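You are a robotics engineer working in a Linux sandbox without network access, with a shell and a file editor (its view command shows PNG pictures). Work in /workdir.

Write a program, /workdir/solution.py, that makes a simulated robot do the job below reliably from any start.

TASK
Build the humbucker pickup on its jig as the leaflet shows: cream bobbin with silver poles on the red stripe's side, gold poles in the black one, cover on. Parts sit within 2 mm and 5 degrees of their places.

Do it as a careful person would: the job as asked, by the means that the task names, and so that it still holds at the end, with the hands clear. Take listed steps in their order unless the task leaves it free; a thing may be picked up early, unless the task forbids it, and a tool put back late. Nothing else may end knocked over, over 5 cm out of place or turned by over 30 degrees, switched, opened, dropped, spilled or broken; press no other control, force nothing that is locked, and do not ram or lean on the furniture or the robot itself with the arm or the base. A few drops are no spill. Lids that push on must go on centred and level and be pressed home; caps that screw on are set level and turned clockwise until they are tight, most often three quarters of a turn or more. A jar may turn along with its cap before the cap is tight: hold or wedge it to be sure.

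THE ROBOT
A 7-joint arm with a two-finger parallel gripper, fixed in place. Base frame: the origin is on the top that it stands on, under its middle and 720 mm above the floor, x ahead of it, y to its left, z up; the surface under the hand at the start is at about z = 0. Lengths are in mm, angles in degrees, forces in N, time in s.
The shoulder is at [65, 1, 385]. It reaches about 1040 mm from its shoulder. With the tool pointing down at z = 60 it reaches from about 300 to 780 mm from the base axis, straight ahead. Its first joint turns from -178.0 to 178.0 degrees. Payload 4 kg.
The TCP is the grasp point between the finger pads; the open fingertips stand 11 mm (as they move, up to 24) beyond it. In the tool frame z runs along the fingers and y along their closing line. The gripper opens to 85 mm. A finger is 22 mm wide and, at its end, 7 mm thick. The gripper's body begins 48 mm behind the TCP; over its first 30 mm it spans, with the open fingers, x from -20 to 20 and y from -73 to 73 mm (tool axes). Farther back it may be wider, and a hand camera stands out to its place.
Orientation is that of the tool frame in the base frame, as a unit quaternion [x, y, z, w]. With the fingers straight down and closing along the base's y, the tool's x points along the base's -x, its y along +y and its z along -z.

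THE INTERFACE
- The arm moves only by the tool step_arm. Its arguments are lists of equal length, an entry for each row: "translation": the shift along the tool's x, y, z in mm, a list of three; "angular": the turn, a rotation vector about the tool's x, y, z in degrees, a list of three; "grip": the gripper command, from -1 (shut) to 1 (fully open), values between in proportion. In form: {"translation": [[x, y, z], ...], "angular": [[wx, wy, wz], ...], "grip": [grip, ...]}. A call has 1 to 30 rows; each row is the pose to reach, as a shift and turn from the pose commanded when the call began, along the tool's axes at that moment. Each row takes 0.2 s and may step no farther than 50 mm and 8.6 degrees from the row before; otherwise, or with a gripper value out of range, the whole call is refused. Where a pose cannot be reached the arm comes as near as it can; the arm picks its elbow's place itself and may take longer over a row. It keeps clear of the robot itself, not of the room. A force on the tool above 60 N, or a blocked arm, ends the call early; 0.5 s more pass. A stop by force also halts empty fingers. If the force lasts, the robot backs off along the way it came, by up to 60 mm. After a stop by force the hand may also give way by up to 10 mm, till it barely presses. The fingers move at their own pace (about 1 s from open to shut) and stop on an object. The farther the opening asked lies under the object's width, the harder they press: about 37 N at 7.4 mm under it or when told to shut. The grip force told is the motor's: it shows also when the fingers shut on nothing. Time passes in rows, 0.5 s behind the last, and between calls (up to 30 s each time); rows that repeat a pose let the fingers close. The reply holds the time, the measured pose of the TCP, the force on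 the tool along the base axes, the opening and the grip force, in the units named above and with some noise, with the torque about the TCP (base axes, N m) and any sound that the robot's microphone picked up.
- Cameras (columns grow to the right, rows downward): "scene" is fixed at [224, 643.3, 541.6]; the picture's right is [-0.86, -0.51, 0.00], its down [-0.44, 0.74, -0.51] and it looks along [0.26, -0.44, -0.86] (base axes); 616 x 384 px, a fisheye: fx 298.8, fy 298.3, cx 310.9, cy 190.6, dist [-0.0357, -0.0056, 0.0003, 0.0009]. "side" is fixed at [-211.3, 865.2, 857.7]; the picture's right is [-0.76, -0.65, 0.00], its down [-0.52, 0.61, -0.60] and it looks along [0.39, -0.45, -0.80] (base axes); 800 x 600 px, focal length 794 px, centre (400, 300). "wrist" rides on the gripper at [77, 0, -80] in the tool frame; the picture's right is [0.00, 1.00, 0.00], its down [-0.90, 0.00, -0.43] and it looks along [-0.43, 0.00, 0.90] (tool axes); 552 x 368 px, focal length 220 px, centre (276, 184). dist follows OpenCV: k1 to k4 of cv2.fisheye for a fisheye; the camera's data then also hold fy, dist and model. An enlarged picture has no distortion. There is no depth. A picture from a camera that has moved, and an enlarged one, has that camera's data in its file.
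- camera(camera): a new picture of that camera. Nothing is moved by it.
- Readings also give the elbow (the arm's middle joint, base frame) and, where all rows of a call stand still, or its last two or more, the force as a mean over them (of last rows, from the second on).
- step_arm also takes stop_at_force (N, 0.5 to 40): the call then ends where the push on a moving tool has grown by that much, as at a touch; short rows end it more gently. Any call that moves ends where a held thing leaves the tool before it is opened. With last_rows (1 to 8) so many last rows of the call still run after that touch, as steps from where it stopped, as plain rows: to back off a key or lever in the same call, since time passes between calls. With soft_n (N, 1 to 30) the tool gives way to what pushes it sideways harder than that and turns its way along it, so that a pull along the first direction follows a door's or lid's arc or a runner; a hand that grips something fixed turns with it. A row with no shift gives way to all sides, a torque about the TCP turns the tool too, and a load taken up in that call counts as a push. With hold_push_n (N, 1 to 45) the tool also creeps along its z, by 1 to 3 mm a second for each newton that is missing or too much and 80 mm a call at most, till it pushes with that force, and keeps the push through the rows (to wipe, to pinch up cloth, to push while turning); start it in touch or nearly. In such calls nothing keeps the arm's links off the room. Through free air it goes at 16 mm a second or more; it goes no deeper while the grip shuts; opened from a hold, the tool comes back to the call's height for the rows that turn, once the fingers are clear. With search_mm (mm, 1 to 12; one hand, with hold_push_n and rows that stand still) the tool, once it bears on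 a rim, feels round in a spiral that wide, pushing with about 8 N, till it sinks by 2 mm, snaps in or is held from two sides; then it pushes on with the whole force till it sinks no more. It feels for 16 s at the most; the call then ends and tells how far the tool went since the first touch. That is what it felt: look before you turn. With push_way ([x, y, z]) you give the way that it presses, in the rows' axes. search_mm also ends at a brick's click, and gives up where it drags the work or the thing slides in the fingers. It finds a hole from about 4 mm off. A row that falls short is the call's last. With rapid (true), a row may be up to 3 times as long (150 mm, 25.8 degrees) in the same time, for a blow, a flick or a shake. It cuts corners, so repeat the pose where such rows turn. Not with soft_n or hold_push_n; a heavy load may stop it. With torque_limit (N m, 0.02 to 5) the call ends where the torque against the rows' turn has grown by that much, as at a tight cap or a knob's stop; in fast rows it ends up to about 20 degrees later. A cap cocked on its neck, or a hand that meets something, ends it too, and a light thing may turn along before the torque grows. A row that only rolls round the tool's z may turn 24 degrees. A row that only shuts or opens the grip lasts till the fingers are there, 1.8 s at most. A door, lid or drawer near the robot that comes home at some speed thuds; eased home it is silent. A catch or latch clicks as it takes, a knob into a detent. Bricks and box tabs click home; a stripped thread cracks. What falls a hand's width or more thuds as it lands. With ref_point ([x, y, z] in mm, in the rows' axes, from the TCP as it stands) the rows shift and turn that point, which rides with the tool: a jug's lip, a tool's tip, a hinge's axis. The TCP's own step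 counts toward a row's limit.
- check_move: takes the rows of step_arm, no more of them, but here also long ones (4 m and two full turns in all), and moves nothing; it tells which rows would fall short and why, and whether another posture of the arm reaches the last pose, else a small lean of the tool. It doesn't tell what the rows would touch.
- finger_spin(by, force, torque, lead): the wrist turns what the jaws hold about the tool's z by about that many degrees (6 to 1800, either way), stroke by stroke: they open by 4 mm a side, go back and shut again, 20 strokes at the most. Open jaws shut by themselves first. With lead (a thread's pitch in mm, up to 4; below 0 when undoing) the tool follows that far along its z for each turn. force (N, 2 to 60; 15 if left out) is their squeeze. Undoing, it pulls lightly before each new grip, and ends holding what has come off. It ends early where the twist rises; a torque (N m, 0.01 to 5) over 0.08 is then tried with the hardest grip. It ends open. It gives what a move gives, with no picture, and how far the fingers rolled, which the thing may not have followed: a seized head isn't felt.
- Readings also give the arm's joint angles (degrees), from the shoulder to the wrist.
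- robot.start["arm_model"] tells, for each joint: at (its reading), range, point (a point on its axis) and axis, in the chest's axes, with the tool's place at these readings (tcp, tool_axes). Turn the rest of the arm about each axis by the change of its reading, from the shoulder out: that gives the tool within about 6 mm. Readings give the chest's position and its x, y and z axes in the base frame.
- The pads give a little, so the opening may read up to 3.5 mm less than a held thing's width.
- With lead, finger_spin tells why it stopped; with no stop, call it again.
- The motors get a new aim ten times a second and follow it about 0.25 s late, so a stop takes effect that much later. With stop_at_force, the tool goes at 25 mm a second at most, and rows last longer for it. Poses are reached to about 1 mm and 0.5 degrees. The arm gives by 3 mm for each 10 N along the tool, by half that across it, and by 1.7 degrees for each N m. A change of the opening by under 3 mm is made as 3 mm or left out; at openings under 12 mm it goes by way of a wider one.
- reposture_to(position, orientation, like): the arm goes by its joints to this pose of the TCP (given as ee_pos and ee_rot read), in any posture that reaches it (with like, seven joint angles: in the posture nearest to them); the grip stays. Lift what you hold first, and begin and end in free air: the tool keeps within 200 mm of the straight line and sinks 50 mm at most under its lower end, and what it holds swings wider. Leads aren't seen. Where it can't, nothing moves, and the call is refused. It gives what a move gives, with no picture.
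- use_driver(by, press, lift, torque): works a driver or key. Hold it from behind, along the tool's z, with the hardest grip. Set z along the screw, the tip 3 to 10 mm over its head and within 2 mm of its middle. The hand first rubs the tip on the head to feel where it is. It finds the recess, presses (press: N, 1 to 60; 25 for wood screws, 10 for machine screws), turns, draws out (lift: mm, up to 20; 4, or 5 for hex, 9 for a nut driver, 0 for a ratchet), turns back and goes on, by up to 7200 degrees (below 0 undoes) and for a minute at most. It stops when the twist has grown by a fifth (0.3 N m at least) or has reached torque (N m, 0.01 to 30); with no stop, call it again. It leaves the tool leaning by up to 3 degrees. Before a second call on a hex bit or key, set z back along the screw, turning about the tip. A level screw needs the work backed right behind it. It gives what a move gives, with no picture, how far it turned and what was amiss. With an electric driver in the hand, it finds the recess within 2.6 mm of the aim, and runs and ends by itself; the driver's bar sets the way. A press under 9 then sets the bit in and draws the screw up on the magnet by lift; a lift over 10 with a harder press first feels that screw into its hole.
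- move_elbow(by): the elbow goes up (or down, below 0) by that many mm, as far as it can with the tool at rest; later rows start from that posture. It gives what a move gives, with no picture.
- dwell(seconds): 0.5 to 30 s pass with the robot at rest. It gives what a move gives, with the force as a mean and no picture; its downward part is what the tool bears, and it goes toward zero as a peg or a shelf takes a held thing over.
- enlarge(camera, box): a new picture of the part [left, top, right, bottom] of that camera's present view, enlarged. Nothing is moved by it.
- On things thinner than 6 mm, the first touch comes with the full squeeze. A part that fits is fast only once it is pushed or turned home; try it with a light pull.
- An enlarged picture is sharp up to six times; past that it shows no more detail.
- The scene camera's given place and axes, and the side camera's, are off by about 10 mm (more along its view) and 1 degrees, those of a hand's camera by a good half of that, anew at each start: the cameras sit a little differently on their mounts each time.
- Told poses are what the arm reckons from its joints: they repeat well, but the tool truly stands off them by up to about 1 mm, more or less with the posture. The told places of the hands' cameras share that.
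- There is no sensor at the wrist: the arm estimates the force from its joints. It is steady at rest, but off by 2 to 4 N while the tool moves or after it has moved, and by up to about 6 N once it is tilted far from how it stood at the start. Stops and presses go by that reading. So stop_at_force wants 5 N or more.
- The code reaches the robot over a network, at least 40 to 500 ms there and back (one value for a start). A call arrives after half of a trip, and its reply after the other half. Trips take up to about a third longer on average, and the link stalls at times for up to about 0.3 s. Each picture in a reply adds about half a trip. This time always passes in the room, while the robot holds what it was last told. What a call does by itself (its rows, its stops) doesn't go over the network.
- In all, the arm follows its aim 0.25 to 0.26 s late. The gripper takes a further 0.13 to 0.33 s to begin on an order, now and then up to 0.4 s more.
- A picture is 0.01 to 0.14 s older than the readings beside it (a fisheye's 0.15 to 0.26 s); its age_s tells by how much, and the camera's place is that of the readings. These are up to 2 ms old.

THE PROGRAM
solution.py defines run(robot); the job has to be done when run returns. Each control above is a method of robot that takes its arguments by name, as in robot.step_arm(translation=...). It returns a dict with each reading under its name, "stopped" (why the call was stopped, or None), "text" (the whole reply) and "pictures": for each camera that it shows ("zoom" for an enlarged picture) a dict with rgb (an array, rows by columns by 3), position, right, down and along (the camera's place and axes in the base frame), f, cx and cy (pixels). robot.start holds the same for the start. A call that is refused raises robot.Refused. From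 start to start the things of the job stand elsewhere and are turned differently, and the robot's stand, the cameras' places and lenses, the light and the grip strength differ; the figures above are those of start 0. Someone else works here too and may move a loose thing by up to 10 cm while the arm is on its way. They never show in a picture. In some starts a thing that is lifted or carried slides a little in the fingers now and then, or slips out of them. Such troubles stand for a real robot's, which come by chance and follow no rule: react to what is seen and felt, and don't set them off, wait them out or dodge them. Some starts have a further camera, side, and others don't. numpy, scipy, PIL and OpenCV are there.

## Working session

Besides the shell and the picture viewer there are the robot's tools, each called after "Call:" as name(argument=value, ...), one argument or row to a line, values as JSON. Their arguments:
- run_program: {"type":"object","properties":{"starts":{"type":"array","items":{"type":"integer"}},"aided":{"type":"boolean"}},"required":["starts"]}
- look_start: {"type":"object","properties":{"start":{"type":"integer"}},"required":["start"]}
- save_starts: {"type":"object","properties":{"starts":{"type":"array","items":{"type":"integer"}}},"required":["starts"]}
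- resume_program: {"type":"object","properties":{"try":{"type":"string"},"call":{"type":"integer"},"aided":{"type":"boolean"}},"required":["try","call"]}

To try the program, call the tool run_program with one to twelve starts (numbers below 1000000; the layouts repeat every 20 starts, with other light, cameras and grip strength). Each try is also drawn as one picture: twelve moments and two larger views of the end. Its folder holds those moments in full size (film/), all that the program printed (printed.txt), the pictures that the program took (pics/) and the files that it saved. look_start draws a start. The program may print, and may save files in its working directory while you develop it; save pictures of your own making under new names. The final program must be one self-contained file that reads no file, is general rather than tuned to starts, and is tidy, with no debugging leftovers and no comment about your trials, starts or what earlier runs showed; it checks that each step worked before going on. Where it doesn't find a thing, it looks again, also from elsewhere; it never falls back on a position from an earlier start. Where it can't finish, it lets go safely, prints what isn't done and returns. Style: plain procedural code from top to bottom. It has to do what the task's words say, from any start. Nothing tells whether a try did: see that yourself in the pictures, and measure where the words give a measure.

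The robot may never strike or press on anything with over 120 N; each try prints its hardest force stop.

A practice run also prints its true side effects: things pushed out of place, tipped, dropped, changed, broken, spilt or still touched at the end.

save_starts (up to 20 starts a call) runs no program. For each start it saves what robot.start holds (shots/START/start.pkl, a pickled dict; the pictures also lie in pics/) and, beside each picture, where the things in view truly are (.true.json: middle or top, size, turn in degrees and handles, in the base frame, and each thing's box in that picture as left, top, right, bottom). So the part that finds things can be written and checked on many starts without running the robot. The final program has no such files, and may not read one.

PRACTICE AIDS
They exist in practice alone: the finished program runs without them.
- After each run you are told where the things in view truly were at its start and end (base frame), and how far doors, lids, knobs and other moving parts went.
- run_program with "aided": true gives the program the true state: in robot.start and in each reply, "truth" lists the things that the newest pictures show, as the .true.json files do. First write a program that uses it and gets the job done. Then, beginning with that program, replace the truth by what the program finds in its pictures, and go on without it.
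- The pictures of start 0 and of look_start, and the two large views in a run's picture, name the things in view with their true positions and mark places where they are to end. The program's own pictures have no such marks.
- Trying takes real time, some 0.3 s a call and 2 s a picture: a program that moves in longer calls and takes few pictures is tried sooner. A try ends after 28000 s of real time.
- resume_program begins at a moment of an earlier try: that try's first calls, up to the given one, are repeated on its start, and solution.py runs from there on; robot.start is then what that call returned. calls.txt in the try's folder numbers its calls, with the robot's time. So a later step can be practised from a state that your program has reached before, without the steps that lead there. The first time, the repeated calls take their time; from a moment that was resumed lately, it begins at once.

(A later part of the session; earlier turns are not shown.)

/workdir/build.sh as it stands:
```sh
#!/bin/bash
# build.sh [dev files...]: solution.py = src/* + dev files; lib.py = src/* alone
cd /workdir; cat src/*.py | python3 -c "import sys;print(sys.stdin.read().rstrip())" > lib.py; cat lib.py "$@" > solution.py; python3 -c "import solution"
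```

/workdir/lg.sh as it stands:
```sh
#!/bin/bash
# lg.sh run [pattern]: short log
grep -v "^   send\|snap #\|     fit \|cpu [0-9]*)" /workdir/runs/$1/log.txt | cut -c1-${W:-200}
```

Call:
run_program(
  starts=[212,213,214,215,216,217,218,219,224,230,225,228],
)

```text
start 212: the program ran to its end; ended at 716 s after 397 calls; force stops 0; side effects: none; picture: runs/022_start212/film.png
truly, at the start (base frame, mm): brass baseplate middle [272.0, 159.0, 25.0], turned -135.0 degrees; wound cream bobbin middle [318.0, 113.0, 16.0], turned -135.0 degrees; wound black bobbin middle [339.0, 41.0, 16.0], turned -105.0 degrees; silver pole piece middle [542.0, 447.0, 23.0], turned -135.0 degrees; silver pole piece middle [547.0, 325.0, 19.0], turned -159.0 degrees; silver pole piece middle [256.0, 297.0, 10.0], turned 60.0 degrees; silver pole piece middle [366.0, 282.0, 19.0], turned -92.0 degrees; gold pole piece middle [686.0, 310.0, 5.0], turned -141.0 degrees; gold pole piece middle [516.0, 421.0, 23.0], turned -135.0 degrees; gold pole piece middle [271.0, 241.0, 10.0], turned -20.0 degrees; gold pole piece middle [413.0, 371.0, 10.0], turned -129.0 degrees; black pickup cover middle [584.0, 263.0, 17.0], turned -155.0 degrees; pickup leaflet middle [589.0, 26.0, 133.0], turned -131.0 degrees; pickup jig middle [424.0, 240.0, 24.0], turned -135.0 degrees; pickup parts board middle [431.0, 233.0, 9.0], turned -135.0 degrees
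truly, at the end (base frame, mm): brass baseplate middle [425.0, 240.0, 36.0], turned -135.0 degrees; wound cream bobbin middle [417.0, 248.0, 39.0], turned -135.0 degrees; wound black bobbin middle [432.0, 232.0, 39.0], turned -135.0 degrees; silver pole piece middle [397.0, 228.0, 42.0], turned -150.0 degrees; silver pole piece middle [424.0, 254.0, 42.0], turned -147.0 degrees; silver pole piece middle [411.0, 241.0, 42.0], turned 44.0 degrees; silver pole piece middle [438.0, 268.0, 42.0], turned 2.0 degrees; gold pole piece middle [412.0, 212.0, 42.0], turned 28.0 degrees; gold pole piece middle [439.0, 239.0, 42.0], turned -150.0 degrees; gold pole piece middle [453.0, 253.0, 42.0], turned 63.0 degrees; gold pole piece middle [426.0, 226.0, 42.0], turned -152.0 degrees; black pickup cover middle [425.0, 240.0, 41.0], turned -135.0 degrees; pickup jig middle [424.0, 240.0, 24.0], turned -135.0 degrees; pickup parts board middle [431.0, 233.0, 9.0], turned -135.0 degrees; pickup leaflet middle [589.0, 26.0, 133.0], turned -131.0 degrees
The pickup is built.

start 213: the program ran to its end; ended at 572 s after 355 calls; force stops 0; side effects: none; picture: runs/022_start213/film.png
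truly, at the start (base frame, mm): brass baseplate middle [645.0, -120.0, 25.0], turned 0.0 degrees; wound cream bobbin middle [707.0, -3.0, 16.0], turned -31.0 degrees; wound black bobbin middle [601.0, 27.0, 16.0], turned -172.0 degrees; silver pole piece middle [257.0, -229.0, 10.0], turned 11.0 degrees; silver pole piece middle [274.0, -54.0, 19.0], turned 23.0 degrees; silver pole piece middle [323.0, -91.0, 23.0], turned 0.0 degrees; silver pole piece middle [631.0, -184.0, 10.0], turned -92.0 degrees; gold pole piece middle [251.0, -91.0, 23.0], turned 0.0 degrees; gold pole piece middle [224.0, 2.0, 19.0], turned -145.0 degrees; gold pole piece middle [392.0, -145.0, 19.0], turned -63.0 degrees; gold pole piece middle [473.0, -137.0, 19.0], turned 177.0 degrees; black pickup cover middle [305.0, -5.0, 17.0], turned 0.0 degrees
truly, at the end (base frame, mm): brass baseplate middle [480.0, -70.0, 36.0], turned 0.0 degrees; wound cream bobbin middle [480.0, -80.0, 39.0], turned 0.0 degrees; wound black bobbin middle [479.0, -58.0, 39.0], turned 180.0 degrees; silver pole piece middle [451.0, -80.0, 42.0], turned 139.0 degrees; silver pole piece middle [470.0, -80.0, 42.0], turned 9.0 degrees; silver pole piece middle [489.0, -80.0, 42.0], turned 15.0 degrees; silver pole piece middle [508.0, -80.0, 42.0], turned -96.0 degrees; gold pole piece middle [489.0, -58.0, 42.0], turned 15.0 degrees; gold pole piece middle [470.0, -58.0, 42.0], turned -170.0 degrees; gold pole piece middle [508.0, -58.0, 42.0], turned -44.0 degrees; gold pole piece middle [451.0, -59.0, 42.0], turned -74.0 degrees; black pickup cover middle [480.0, -69.0, 41.0], turned 0.0 degrees; pickup jig middle [480.0, -70.0, 24.0], turned 0.0 degrees; pickup parts board middle [480.0, -60.0, 9.0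], turned 0.0 degrees; pickup leaflet middle [548.0, 168.0, 133.0], turned 0.0 degrees
The pickup is built.

start 214: the program ran to its end; ended at 565 s after 398 calls; force stops 0; side effects: none; picture: runs/022_start214/film.png
truly, at the start (base frame, mm): brass baseplate middle [124.0, -237.0, 25.0], turned 135.0 degrees; wound cream bobbin middle [-8.0, -275.0, 16.0], turned -154.0 degrees; wound black bobbin middle [97.0, -400.0, 16.0], turned -44.0 degrees; silver pole piece middle [445.0, -488.0, 10.0], turned 10.0 degrees; silver pole piece middle [320.0, -544.0, 19.0], turned -78.0 degrees; silver pole piece middle [314.0, -420.0, 19.0], turned 99.0 degrees; silver pole piece middle [346.0, -385.0, 10.0], turned -130.0 degrees; gold pole piece middle [397.0, -445.0, 10.0], turned -78.0 degrees; gold pole piece middle [327.0, -603.0, 19.0], turned 69.0 degrees; gold pole piece middle [199.0, -241.0, 10.0], turned -10.0 degrees; gold pole piece middle [173.0, -198.0, 10.0], turned -115.0 degrees; black pickup cover middle [250.0, -537.0, 17.0], turned 39.0 degrees; pickup leaflet middle [-57.0, -490.0, 133.0], turned 134.0 degrees; pickup jig middle [205.0, -389.0, 24.0], turned 135.0 degrees; pickup parts board middle [198.0, -396.0, 9.0], turned 135.0 degrees; blue flannel middle [-199.0, -197.0, 17.0], its own corners [[-126.0, -228.0, 1.0], [-166.0, -126.0, 2.0], [-283.0, -145.0, 7.0], [-194.0, -306.0, 3.0]], 30% lying open
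truly, at the end (base frame, mm): brass baseplate middle [205.0, -390.0, 36.0], turned 135.0 degrees; wound cream bobbin middle [213.0, -382.0, 39.0], turned -45.0 degrees; wound black bobbin middle [198.0, -397.0, 39.0], turned -45.0 degrees; silver pole piece middle [206.0, -376.0, 42.0], turned -59.0 degrees; silver pole piece middle [233.0, -402.0, 42.0], turned 7.0 degrees; silver pole piece middle [193.0, -362.0, 42.0], turned 94.0 degrees; silver pole piece middle [220.0, -389.0, 42.0], turned -151.0 degrees; gold pole piece middle [178.0, -377.0, 42.0], turned 8.0 degrees; gold pole piece middle [191.0, -391.0, 42.0], turned 61.0 degrees; gold pole piece middle [218.0, -418.0, 42.0], turned 86.0 degrees; gold pole piece middle [204.0, -405.0, 42.0], turned -86.0 degrees; black pickup cover middle [205.0, -390.0, 41.0], turned 135.0 degrees; pickup jig middle [205.0, -389.0, 24.0], turned 135.0 degrees; pickup parts board middle [198.0, -396.0, 9.0], turned 135.0 degrees; pickup leaflet middle [-57.0, -490.0, 133.0], turned 134.0 degrees
The pickup is built.

start 215: the program ran to its end; ended at 719 s after 432 calls; force stops 0; side effects: none; picture: runs/022_start215/film.png
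truly, at the start (base frame, mm): brass baseplate middle [18.0, -272.0, 25.0], turned 135.0 degrees; wound cream bobbin middle [-127.0, -288.0, 16.0], turned 19.0 degrees; wound black bobbin middle [-76.0, -332.0, 16.0], turned -152.0 degrees; silver pole piece middle [340.0, -490.0, 10.0], turned -90.0 degrees; silver pole piece middle [312.0, -498.0, 9.0], turned -113.0 degrees; silver pole piece middle [122.0, -327.0, 19.0], turned 55.0 degrees; silver pole piece middle [20.0, -338.0, 19.0], turned -103.0 degrees; gold pole piece middle [276.0, -571.0, 23.0], turned 135.0 degrees; gold pole piece middle [244.0, -668.0, 5.0], turned 45.0 degrees; gold pole piece middle [150.0, -247.0, 10.0], turned -10.0 degrees; gold pole piece middle [131.0, -295.0, 10.0], turned 156.0 degrees; black pickup cover middle [76.0, -540.0, 17.0], turned -66.0 degrees; pickup leaflet middle [-100.0, -602.0, 133.0], turned 139.0 degrees; pickup jig middle [99.0, -424.0, 24.0], turned 135.0 degrees; pickup parts board middle [92.0, -431.0, 9.0], turned 135.0 degrees; blue flannel middle [-305.0, -233.0, 17.0], its own corners [[-232.0, -264.0, 1.0], [-272.0, -161.0, 2.0], [-389.0, -181.0, 7.0], [-300.0, -342.0, 3.0]], 30% lying open
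truly, at the end (base frame, mm): brass baseplate middle [99.0, -425.0, 36.0], turned 135.0 degrees; wound cream bobbin middle [107.0, -417.0, 39.0], turned 135.0 degrees; wound black bobbin middle [91.0, -432.0, 39.0], turned -46.0 degrees; silver pole piece middle [114.0, -423.0, 42.0], turned -106.0 degrees; silver pole piece middle [87.0, -396.0, 42.0], turned -152.0 degrees; silver pole piece middle [127.0, -437.0, 42.0], turned 117.0 degrees; silver pole piece middle [101.0, -410.0, 42.0], turned -11.0 degrees; gold pole piece middle [111.0, -453.0, 42.0], turned -135.0 degrees; gold pole piece middle [71.0, -412.0, 42.0], turned -3.0 degrees; gold pole piece middle [98.0, -439.0, 42.0], turned -38.0 degrees; gold pole piece middle [85.0, -426.0, 42.0], turned 163.0 degrees; black pickup cover middle [99.0, -424.0, 41.0], turned -45.0 degrees; pickup jig middle [99.0, -424.0, 24.0], turned 135.0 degrees; pickup parts board middle [92.0, -431.0, 9.0], turned 135.0 degrees; pickup leaflet middle [-100.0, -602.0, 133.0], turned 139.0 degrees
The pickup is built.

start 216: the program ran to its end; ended at 558 s after 349 calls; force stops 0; side effects: none; picture: runs/022_start216/film.png
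truly, at the start (base frame, mm): brass baseplate middle [130.0, 305.0, 25.0], turned -90.0 degrees; wound cream bobbin middle [198.0, 336.0, 16.0], turned -113.0 degrees; wound black bobbin middle [277.0, 468.0, 16.0], turned -60.0 degrees; silver pole piece middle [22.0, 706.0, 10.0], turned -16.0 degrees; silver pole piece middle [201.0, 578.0, 19.0], turned 96.0 degrees; silver pole piece middle [98.0, 404.0, 19.0], turned -74.0 degrees; silver pole piece middle [84.0, 618.0, 10.0], turned 104.0 degrees; gold pole piece middle [190.0, 656.0, 19.0], turned 46.0 degrees; gold pole piece middle [117.0, 663.0, 23.0], turned -90.0 degrees; gold pole piece middle [73.0, 577.0, 10.0], turned 147.0 degrees; gold pole piece middle [91.0, 442.0, 19.0], turned 83.0 degrees; black pickup cover middle [275.0, 625.0, 17.0], turned 43.0 degrees; pickup leaflet middle [456.0, 446.0, 133.0], turned -89.0 degrees; pickup jig middle [180.0, 470.0, 24.0], turned -90.0 degrees; pickup parts board middle [190.0, 470.0, 9.0], turned -90.0 degrees
truly, at the end (base frame, mm): brass baseplate middle [180.0, 470.0, 36.0], turned -90.0 degrees; wound cream bobbin middle [168.0, 470.0, 39.0], turned -90.0 degrees; wound black bobbin middle [191.0, 470.0, 39.0], turned -90.0 degrees; silver pole piece middle [168.0, 499.0, 42.0], turned 57.0 degrees; silver pole piece middle [168.0, 461.0, 42.0], turned 105.0 degrees; silver pole piece middle [168.0, 480.0, 42.0], turned -75.0 degrees; silver pole piece middle [168.0, 441.0, 42.0], turned -163.0 degrees; gold pole piece middle [191.0, 442.0, 42.0], turned 45.0 degrees; gold pole piece middle [190.0, 499.0, 42.0], turned -1.0 degrees; gold pole piece middle [190.0, 480.0, 42.0], turned 75.0 degrees; gold pole piece middle [190.0, 461.0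, 42.0], turned 78.0 degrees; black pickup cover middle [180.0, 470.0, 41.0], turned 90.0 degrees; pickup jig middle [180.0, 470.0, 24.0], turned -90.0 degrees; pickup parts board middle [190.0, 470.0, 9.0], turned -90.0 degrees; pickup leaflet middle [456.0, 446.0, 133.0], turned -89.0 degrees; blue flannel middle [330.0, 49.0, 17.0], its own corners [[300.0, 122.0, 1.0], [256.0, 22.0, 2.0], [353.0, -47.0, 7.0], [404.0, 129.0, 3.0]], 30% lying open
The pickup is built.

start 217: the program ran to its end; ended at 535 s after 359 calls; force stops 0; side effects: none; picture: runs/022_start217/film.png
truly, at the start (base frame, mm): brass baseplate middle [645.0, -120.0, 25.0], turned 0.0 degrees; wound cream bobbin middle [627.0, -54.0, 16.0], turned -176.0 degrees; wound black bobbin middle [530.0, 36.0, 16.0], turned 82.0 degrees; silver pole piece middle [241.0, -232.0, 10.0], turned 113.0 degrees; silver pole piece middle [295.0, -30.0, 19.0], turned 28.0 degrees; silver pole piece middle [541.0, -141.0, 19.0], turned 174.0 degrees; silver pole piece middle [368.0, -179.0, 10.0], turned 155.0 degrees; gold pole piece middle [307.0, -57.0, 19.0], turned 134.0 degrees; gold pole piece middle [287.0, -133.0, 23.0], turned 0.0 degrees; gold pole piece middle [323.0, -133.0, 23.0], turned 0.0 degrees; gold pole piece middle [468.0, -173.0, 10.0], turned 79.0 degrees; black pickup cover middle [402.0, 33.0, 17.0], turned 2.0 degrees; pickup leaflet middle [472.0, 203.0, 133.0], turned -3.0 degrees; pickup jig middle [480.0, -70.0, 24.0], turned 0.0 degrees; pickup parts board middle [480.0, -60.0, 9.0], turned 0.0 degrees; blue flannel middle [901.0, 80.0, 17.0], its own corners [[828.0, 50.0, 1.0], [928.0, 6.0, 2.0], [997.0, 103.0, 7.0], [821.0, 154.0, 3.0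]], 30% lying open
truly, at the end (base frame, mm): brass baseplate middle [480.0, -70.0, 36.0], turned 0.0 degrees; wound cream bobbin middle [479.0, -81.0, 39.0], turned 180.0 degrees; wound black bobbin middle [480.0, -59.0, 39.0], turned 0.0 degrees; silver pole piece middle [489.0, -82.0, 42.0], turned 169.0 degrees; silver pole piece middle [508.0, -82.0, 42.0], turned 53.0 degrees; silver pole piece middle [451.0, -81.0, 42.0], turned -71.0 degrees; silver pole piece middle [470.0, -81.0, 42.0], turned 164.0 degrees; gold pole piece middle [451.0, -59.0, 42.0], turned 107.0 degrees; gold pole piece middle [489.0, -60.0, 42.0], turned 15.0 degrees; gold pole piece middle [470.0, -60.0, 42.0], turned 15.0 degrees; gold pole piece middle [508.0, -59.0, 42.0], turned 162.0 degrees; black pickup cover middle [480.0, -70.0, 41.0], turned 0.0 degrees; pickup jig middle [480.0, -70.0, 24.0], turned 0.0 degrees; pickup parts board middle [480.0, -60.0, 9.0], turned 0.0 degrees; pickup leaflet middle [472.0, 203.0, 133.0], turned -3.0 degrees; blue flannel middle [901.0, 80.0, 17.0], its own corners [[828.0, 50.0, 1.0], [928.0, 6.0, 2.0], [997.0, 103.0, 7.0], [821.0, 154.0, 3.0]], 30% lying open
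The pickup is built.

start 218: the program ran to its end; ended at 582 s after 385 calls; force stops 0; side effects: none; picture: runs/022_start218/film.png
truly, at the start (base frame, mm): brass baseplate middle [180.0, 305.0, 25.0], turned -90.0 degrees; wound cream bobbin middle [305.0, 230.0, 16.0], turned -155.0 degrees; wound black bobbin middle [318.0, 320.0, 16.0], turned -3.0 degrees; silver pole piece middle [167.0, 699.0, 23.0], turned -90.0 degrees; silver pole piece middle [244.0, 620.0, 19.0], turned -90.0 degrees; silver pole piece middle [152.0, 430.0, 19.0], turned 60.0 degrees; silver pole piece middle [114.0, 355.0, 10.0], turned 34.0 degrees; gold pole piece middle [209.0, 699.0, 23.0], turned -90.0 degrees; gold pole piece middle [259.0, 591.0, 19.0], turned -128.0 degrees; gold pole piece middle [68.0, 386.0, 10.0], turned -177.0 degrees; gold pole piece middle [129.0, 479.0, 5.0], turned -89.0 degrees; black pickup cover middle [330.0, 585.0, 17.0], turned 2.0 degrees; pickup jig middle [230.0, 470.0, 24.0], turned -90.0 degrees; pickup parts board middle [240.0, 470.0, 9.0], turned -90.0 degrees; pickup leaflet middle [490.0, 455.0, 133.0], turned -90.0 degrees
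truly, at the end (base frame, mm): brass baseplate middle [230.0, 470.0, 36.0], turned -90.0 degrees; wound cream bobbin middle [218.0, 470.0, 39.0], turned -90.0 degrees; wound black bobbin middle [240.0, 469.0, 39.0], turned 90.0 degrees; silver pole piece middle [218.0, 479.0, 42.0], turned -105.0 degrees; silver pole piece middle [218.0, 498.0, 42.0], turned 0.0 degrees; silver pole piece middle [218.0, 460.0, 42.0], turned 60.0 degrees; silver pole piece middle [218.0, 441.0, 42.0], turned 11.0 degrees; gold pole piece middle [240.0, 479.0, 42.0], turned -105.0 degrees; gold pole piece middle [240.0, 498.0, 42.0], turned -47.0 degrees; gold pole piece middle [240.0, 460.0, 42.0], turned 165.0 degrees; gold pole piece middle [240.0, 441.0, 42.0], turned 105.0 degrees; black pickup cover middle [229.0, 470.0, 41.0], turned 90.0 degrees; pickup jig middle [230.0, 470.0, 24.0], turned -90.0 degrees; pickup parts board middle [240.0, 470.0, 9.0], turned -90.0 degrees; pickup leaflet middle [490.0, 455.0, 133.0], turned -90.0 degrees
The pickup is built.

start 219: the program ran to its end; ended at 990 s after 506 calls; force stops 0; side effects: none; picture: runs/022_start219/film.png
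truly, at the start (base frame, mm): brass baseplate middle [53.0, -237.0, 25.0], turned 135.0 degrees; wound cream bobbin middle [7.0, -283.0, 16.0], turned 135.0 degrees; wound black bobbin middle [-93.0, -322.0, 15.0], turned 163.0 degrees; silver pole piece middle [412.0, -440.0, 10.0], turned 151.0 degrees; silver pole piece middle [269.0, -531.0, 19.0], turned 111.0 degrees; silver pole piece middle [234.0, -336.0, 10.0], turned 8.0 degrees; silver pole piece middle [156.0, -267.0, 5.0], turned -41.0 degrees; gold pole piece middle [216.0, -540.0, 19.0], turned 70.0 degrees; gold pole piece middle [278.0, -607.0, 19.0], turned -94.0 degrees; gold pole piece middle [177.0, -238.0, 10.0], turned 96.0 degrees; gold pole piece middle [253.0, -366.0, 10.0], turned 93.0 degrees; black pickup cover middle [30.0, -439.0, 17.0], turned 160.0 degrees
truly, at the end (base frame, mm): brass baseplate middle [135.0, -389.0, 36.0], turned 135.0 degrees; wound cream bobbin middle [142.0, -382.0, 39.0], turned 135.0 degrees; wound black bobbin middle [127.0, -397.0, 39.0], turned 135.0 degrees; silver pole piece middle [149.0, -389.0, 42.0], turned 119.0 degrees; silver pole piece middle [163.0, -402.0, 42.0], turned 177.0 degrees; silver pole piece middle [136.0, -375.0, 42.0], turned 90.0 degrees; silver pole piece middle [122.0, -362.0, 42.0], turned -115.0 degrees; gold pole piece middle [133.0, -404.0, 42.0], turned 59.0 degrees; gold pole piece middle [107.0, -377.0, 42.0], turned -87.0 degrees; gold pole piece middle [120.0, -391.0, 42.0], turned 87.0 degrees; gold pole piece middle [147.0, -418.0, 42.0], turned -175.0 degrees; black pickup cover middle [135.0, -390.0, 41.0], turned -45.0 degrees; pickup jig middle [134.0, -389.0, 24.0], turned 135.0 degrees; pickup parts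 board middle [127.0, -396.0, 9.0], turned 135.0 degrees; pickup leaflet middle [-76.0, -562.0, 133.0], turned 133.0 degrees
Trying again: a move was stopped: stopped in row 5: the held thing left the tool; the commanded pose is now the measured one.
Trying again: the gold pole is not where it was seen.
Trying again: the silver pole is not where it was seen.
The pickup is built.

start 224: the program ran to its end; ended at 608 s after 368 calls; force stops 0; side effects: none; picture: runs/022_start224/film.png
truly, at the start (base frame, mm): brass baseplate middle [272.0, 159.0, 25.0], turned -135.0 degrees; wound cream bobbin middle [359.0, 122.0, 16.0], turned -77.0 degrees; wound black bobbin middle [339.0, 16.0, 16.0], turned -19.0 degrees; silver pole piece middle [501.0, 469.0, 10.0], turned 49.0 degrees; silver pole piece middle [546.0, 392.0, 23.0], turned -135.0 degrees; silver pole piece middle [394.0, 346.0, 10.0], turned 66.0 degrees; silver pole piece middle [445.0, 396.0, 10.0], turned -126.0 degrees; gold pole piece middle [653.0, 354.0, 19.0], turned 8.0 degrees; gold pole piece middle [666.0, 375.0, 10.0], turned 31.0 degrees; gold pole piece middle [301.0, 236.0, 19.0], turned -142.0 degrees; gold pole piece middle [350.0, 308.0, 10.0], turned -114.0 degrees; black pickup cover middle [561.0, 301.0, 17.0], turned -3.0 degrees; pickup leaflet middle [632.0, 90.0, 133.0], turned -132.0 degrees; pickup jig middle [424.0, 240.0, 24.0], turned -135.0 degrees; pickup parts board middle [431.0, 233.0, 9.0], turned -135.0 degrees
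truly, at the end (base frame, mm): brass baseplate middle [425.0, 241.0, 36.0], turned -135.0 degrees; wound cream bobbin middle [417.0, 248.0, 39.0], turned 45.0 degrees; wound black bobbin middle [432.0, 232.0, 39.0], turned 45.0 degrees; silver pole piece middle [411.0, 242.0, 42.0], turned 28.0 degrees; silver pole piece middle [424.0, 255.0, 42.0], turned -135.0 degrees; silver pole piece middle [397.0, 228.0, 42.0], turned 59.0 degrees; silver pole piece middle [437.0, 268.0, 42.0], turned -27.0 degrees; gold pole piece middle [453.0, 253.0, 42.0], turned 91.0 degrees; gold pole piece middle [440.0, 239.0, 42.0], turned 30.0 degrees; gold pole piece middle [412.0, 212.0, 42.0], turned -148.0 degrees; gold pole piece middle [426.0, 225.0, 42.0], turned -123.0 degrees; black pickup cover middle [424.0, 240.0, 41.0], turned 45.0 degrees; pickup jig middle [424.0, 241.0, 24.0], turned -135.0 degrees; pickup parts board middle [431.0, 233.0, 9.0], turned -135.0 degrees; pickup leaflet middle [632.0, 90.0, 133.0], turned -132.0 degrees
The pickup is built.

start 230: the program ran to its end; ended at 568 s after 355 calls; force stops 0; side effects: none; picture: runs/022_start230/film.png
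truly, at the start (base frame, mm): brass baseplate middle [255.0, -130.0, 25.0], turned 180.0 degrees; wound cream bobbin middle [255.0, -195.0, 16.0], turned 180.0 degrees; wound black bobbin middle [255.0, -255.0, 16.0], turned 180.0 degrees; silver pole piece middle [654.0, -30.0, 10.0], turned -16.0 degrees; silver pole piece middle [689.0, -266.0, 10.0], turned 177.0 degrees; silver pole piece middle [477.0, -79.0, 10.0], turned -98.0 degrees; silver pole piece middle [559.0, -93.0, 19.0], turned -113.0 degrees; gold pole piece middle [649.0, -159.0, 23.0], turned 180.0 degrees; gold pole piece middle [602.0, -202.0, 19.0], turned 168.0 degrees; gold pole piece middle [380.0, -80.0, 10.0], turned -151.0 degrees; gold pole piece middle [341.0, -54.0, 10.0], turned 93.0 degrees; black pickup cover middle [618.0, -285.0, 17.0], turned 36.0 degrees; pickup jig middle [420.0, -180.0, 24.0], turned 180.0 degrees; pickup parts board middle [420.0, -190.0, 9.0], turned 180.0 degrees
truly, at the end (base frame, mm): brass baseplate middle [420.0, -180.0, 36.0], turned 180.0 degrees; wound cream bobbin middle [420.0, -168.0, 39.0], turned -180.0 degrees; wound black bobbin middle [421.0, -190.0, 39.0], turned 180.0 degrees; silver pole piece middle [430.0, -168.0, 42.0], turned -33.0 degrees; silver pole piece middle [449.0, -168.0, 42.0], turned 169.0 degrees; silver pole piece middle [392.0, -168.0, 42.0], turned -100.0 degrees; silver pole piece middle [411.0, -169.0, 42.0], turned -138.0 degrees; gold pole piece middle [449.0, -191.0, 42.0], turned 165.0 degrees; gold pole piece middle [411.0, -190.0, 42.0], turned 164.0 degrees; gold pole piece middle [430.0, -190.0, 42.0], turned -165.0 degrees; gold pole piece middle [392.0, -190.0, 42.0], turned 71.0 degrees; black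 pickup cover middle [420.0, -179.0, 41.0], turned 0.0 degrees; pickup jig middle [420.0, -180.0, 24.0], turned 180.0 degrees; pickup parts board middle [420.0, -190.0, 9.0], turned 180.0 degrees; pickup leaflet middle [380.0, -457.0, 133.0], turned -177.0 degrees; blue flannel middle [-1.0, -330.0, 17.0], its own corners [[72.0, -300.0, 1.0], [-28.0, -256.0, 2.0], [-97.0, -353.0, 7.0], [79.0, -404.0, 3.0]], 30% lying open
The pickup is built.

start 225: the program ran to its end; ended at 780 s after 459 calls; force stops 0; side effects: none; picture: runs/022_start225/film.png
truly, at the start (base frame, mm): brass baseplate middle [130.0, 305.0, 25.0], turned -90.0 degrees; wound cream bobbin middle [206.0, 245.0, 16.0], turned -98.0 degrees; wound black bobbin middle [303.0, 353.0, 11.0], turned -86.0 degrees; silver pole piece middle [22.0, 703.0, 10.0], turned -174.0 degrees; silver pole piece middle [241.0, 722.0, 19.0], turned -139.0 degrees; silver pole piece middle [186.0, 603.0, 19.0], turned -26.0 degrees; silver pole piece middle [114.0, 427.0, 19.0], turned -41.0 degrees; gold pole piece middle [199.0, 687.0, 19.0], turned 35.0 degrees; gold pole piece middle [64.0, 667.0, 5.0], turned 87.0 degrees; gold pole piece middle [65.0, 595.0, 5.0], turned 91.0 degrees; gold pole piece middle [94.0, 491.0, 19.0], turned 43.0 degrees; black pickup cover middle [271.0, 610.0, 17.0], turned -84.0 degrees; pickup leaflet middle [450.0, 491.0, 133.0], turned -92.0 degrees; pickup jig middle [180.0, 470.0, 24.0], turned -90.0 degrees; pickup parts board middle [190.0, 470.0, 9.0], turned -90.0 degrees; blue flannel middle [330.0, 49.0, 17.0], its own corners [[300.0, 122.0, 1.0], [256.0, 22.0, 2.0], [353.0, -47.0, 7.0], [404.0, 129.0, 3.0]], 30% lying open
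truly, at the end (base frame, mm): brass baseplate middle [180.0, 470.0, 36.0], turned -90.0 degrees; wound cream bobbin middle [169.0, 470.0, 39.0], turned -90.0 degrees; wound black bobbin middle [191.0, 470.0, 39.0], turned -90.0 degrees; silver pole piece middle [169.0, 499.0, 42.0], turned -109.0 degrees; silver pole piece middle [169.0, 441.0, 42.0], turned -132.0 degrees; silver pole piece middle [169.0, 460.0, 42.0], turned -21.0 degrees; silver pole piece middle [169.0, 480.0, 42.0], turned -48.0 degrees; gold pole piece middle [191.0, 499.0, 42.0], turned 134.0 degrees; gold pole piece middle [191.0, 461.0, 42.0], turned 135.0 degrees; gold pole piece middle [191.0, 441.0, 42.0], turned -138.0 degrees; gold pole piece middle [191.0, 480.0, 42.0], turned 26.0 degrees; black pickup cover middle [180.0, 469.0, 41.0], turned -90.0 degrees; pickup jig middle [180.0, 470.0, 24.0], turned -90.0 degrees; pickup parts board middle [190.0, 470.0, 9.0], turned -90.0 degrees; pickup leaflet middle [450.0, 491.0, 133.0], turned -92.0 degrees; blue flannel middle [330.0, 49.0, 17.0], its own corners [[300.0, 122.0, 1.0], [256.0, 22.0, 2.0], [353.0, -47.0, 7.0], [404.0, 129.0, 3.0]], 30% lying open
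The pickup is built.

start 228: the program ran to its end; ended at 688 s after 370 calls; force stops 0; side effects: none; picture: runs/022_start228/film.png
truly, at the start (base frame, mm): brass baseplate middle [308.0, 53.0, 25.0], turned -135.0 degrees; wound cream bobbin middle [354.0, 7.0, 16.0], turned -135.0 degrees; wound black bobbin middle [424.0, -67.0, 14.0], turned -104.0 degrees; silver pole piece middle [540.0, 383.0, 10.0], turned 155.0 degrees; silver pole piece middle [681.0, 265.0, 19.0], turned 81.0 degrees; silver pole piece middle [477.0, 302.0, 10.0], turned 29.0 degrees; silver pole piece middle [276.0, 112.0, 10.0], turned 116.0 degrees; gold pole piece middle [537.0, 189.0, 19.0], turned -58.0 degrees; gold pole piece middle [600.0, 262.0, 19.0], turned -21.0 degrees; gold pole piece middle [412.0, 202.0, 19.0], turned -52.0 degrees; gold pole piece middle [448.0, 268.0, 10.0], turned -160.0 degrees; black pickup cover middle [643.0, 192.0, 17.0], turned 138.0 degrees; pickup jig middle [460.0, 134.0, 24.0], turned -135.0 degrees; pickup parts board middle [467.0, 127.0, 9.0], turned -135.0 degrees
truly, at the end (base frame, mm): brass baseplate middle [460.0, 134.0, 36.0], turned -135.0 degrees; wound cream bobbin middle [452.0, 142.0, 39.0], turned -135.0 degrees; wound black bobbin middle [468.0, 127.0, 39.0], turned -135.0 degrees; silver pole piece middle [433.0, 122.0, 42.0], turned 146.0 degrees; silver pole piece middle [446.0, 135.0, 42.0], turned 101.0 degrees; silver pole piece middle [473.0, 162.0, 42.0], turned 120.0 degrees; silver pole piece middle [459.0, 149.0, 42.0], turned 125.0 degrees; gold pole piece middle [448.0, 106.0, 42.0], turned -61.0 degrees; gold pole piece middle [488.0, 147.0, 42.0], turned 57.0 degrees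; gold pole piece middle [475.0, 133.0, 42.0], turned -58.0 degrees; gold pole piece middle [462.0, 120.0, 42.0], turned -180.0 degrees; black pickup cover middle [459.0, 134.0, 41.0], turned -135.0 degrees; pickup jig middle [460.0, 134.0, 24.0], turned -135.0 degrees; pickup parts board middle [467.0, 127.0, 9.0], turned -135.0 degrees; pickup leaflet middle [655.0, -55.0, 133.0], turned -134.0 degrees
The pickup is built.
```

```bash
cd /workdir; ls runs/022_start219; cp lib.py good_022.py; grep -l "truly" -r runs/022_start219 2>/dev/null | head; for r in runs/022*; do echo $r $(grep -c "lowered False" $r/log.txt) $(grep -c "lowered True" $r/log.txt) $(grep -c "> survey" $r/log.txt) $(grep -c "> look_for" $r/log.txt) $(grep -c "loose bobbin" $r/log.txt); done
```

```text
calls.txt
film
film.png
job.pkl
log.txt
pics
printed.txt
solution.py
runs/022_start212 1 12 1 2 0
runs/022_start213 0 12 1 0 0
runs/022_start214 7 12 1 0 0
runs/022_start215 0 12 1 5 0
runs/022_start216 0 12 1 0 0
runs/022_start217 0 12 1 1 0
runs/022_start218 0 12 1 2 0
runs/022_start219 0 12 1 8 0
runs/022_start224 2 12 1 0 0
runs/022_start225 0 12 1 6 0
runs/022_start228 2 12 1 1 0
runs/022_start230 0 12 1 0 0
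```

View /workdir/runs/022_start219/film.png

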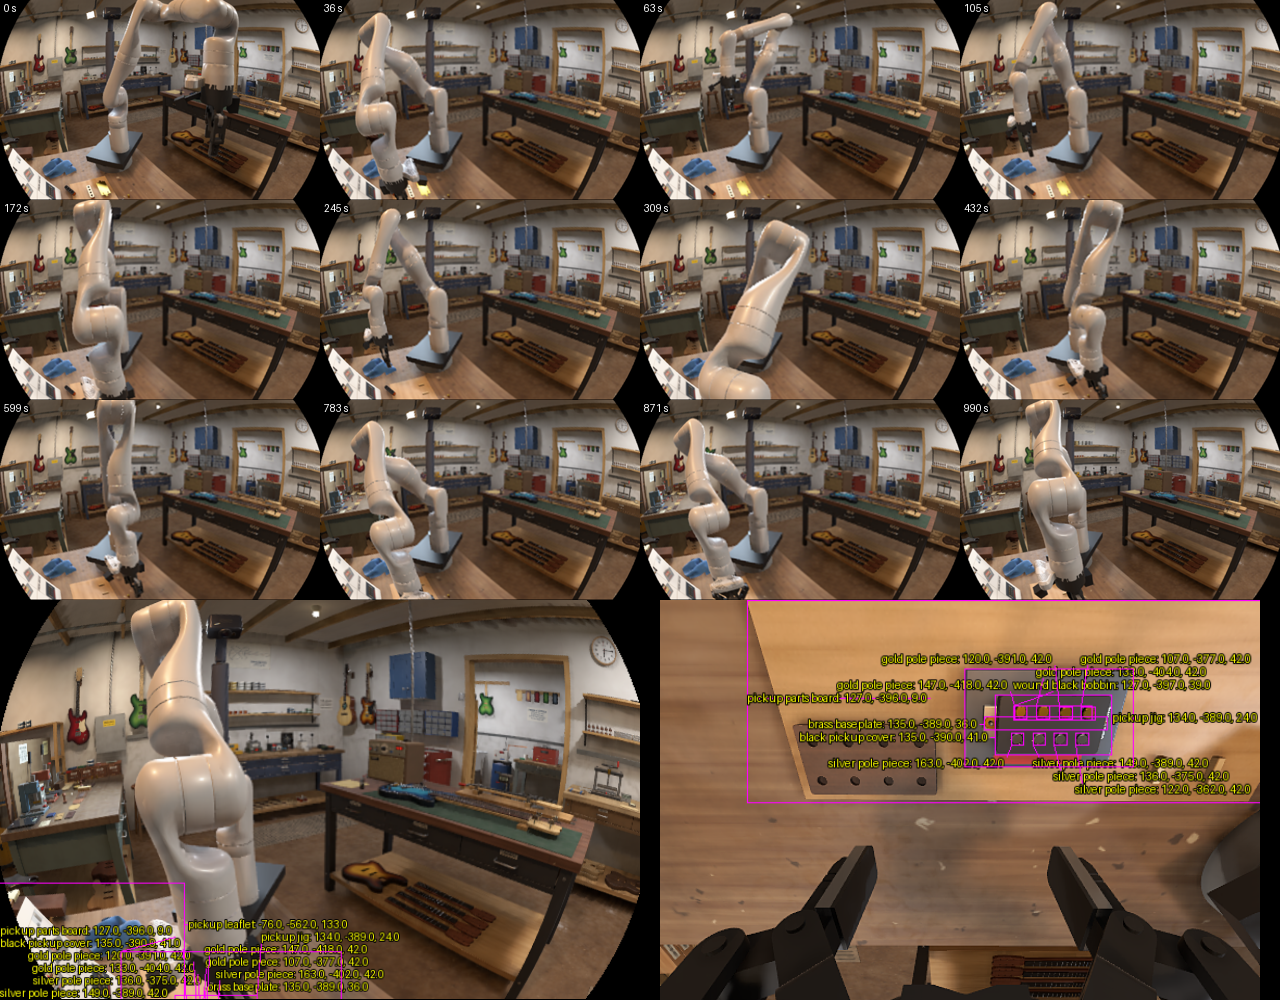

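```bash
cd /workdir && ./build.sh && wc -l solution.py && diff solution.py good_022.py && echo same; W=200 ./lg.sh 022_start214 | grep -n lowered | head -30
```

```text
1799 solution.py
same
30:    lowered False  play -3.0 off [-0.04 -0.35  8.46]
36:    lowered False  play -3.0 off [-0.52  0.23  8.05]
42:    lowered True  play -3.0 off [-0.49  0.12 -0.73]
68:    lowered False  play -3.0 off [ 0.02 -0.06  9.49]
74:    lowered False  play -3.0 off [ 0.53 -0.02  9.07]
80:    lowered True  play -3.0 off [-0.59  0.22 -0.84]
108:    lowered True  play 5.0 off [0.37 0.16 4.48]
136:    lowered False  play 5.0 off [ 0.63  0.36 13.26]
142:    lowered False  play 4.0 off [-0.58  0.29 13.59]
148:    lowered True  play 5.0 off [0.1  0.17 5.21]
166:    lowered True  play 4.0 off [0.59 0.23 3.58]
184:    lowered True  play 5.0 off [0.22 0.02 5.32]
202:    lowered True  play 4.0 off [ 0.26 -0.11  4.68]
242:    lowered True  play 4.0 off [ 0.23 -0.17  3.72]
260:    lowered False  play 5.0 off [-0.29  0.42 13.92]
266:    lowered True  play 6.0 off [0.62 0.36 5.88]
284:    lowered True  play 5.0 off [-0.31  0.22  5.24]
302:    lowered True  play 5.0 off [ 0.08 -0.    5.08]
342:    lowered True  play -3.0 off [-0.02  0.47  0.04]
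```

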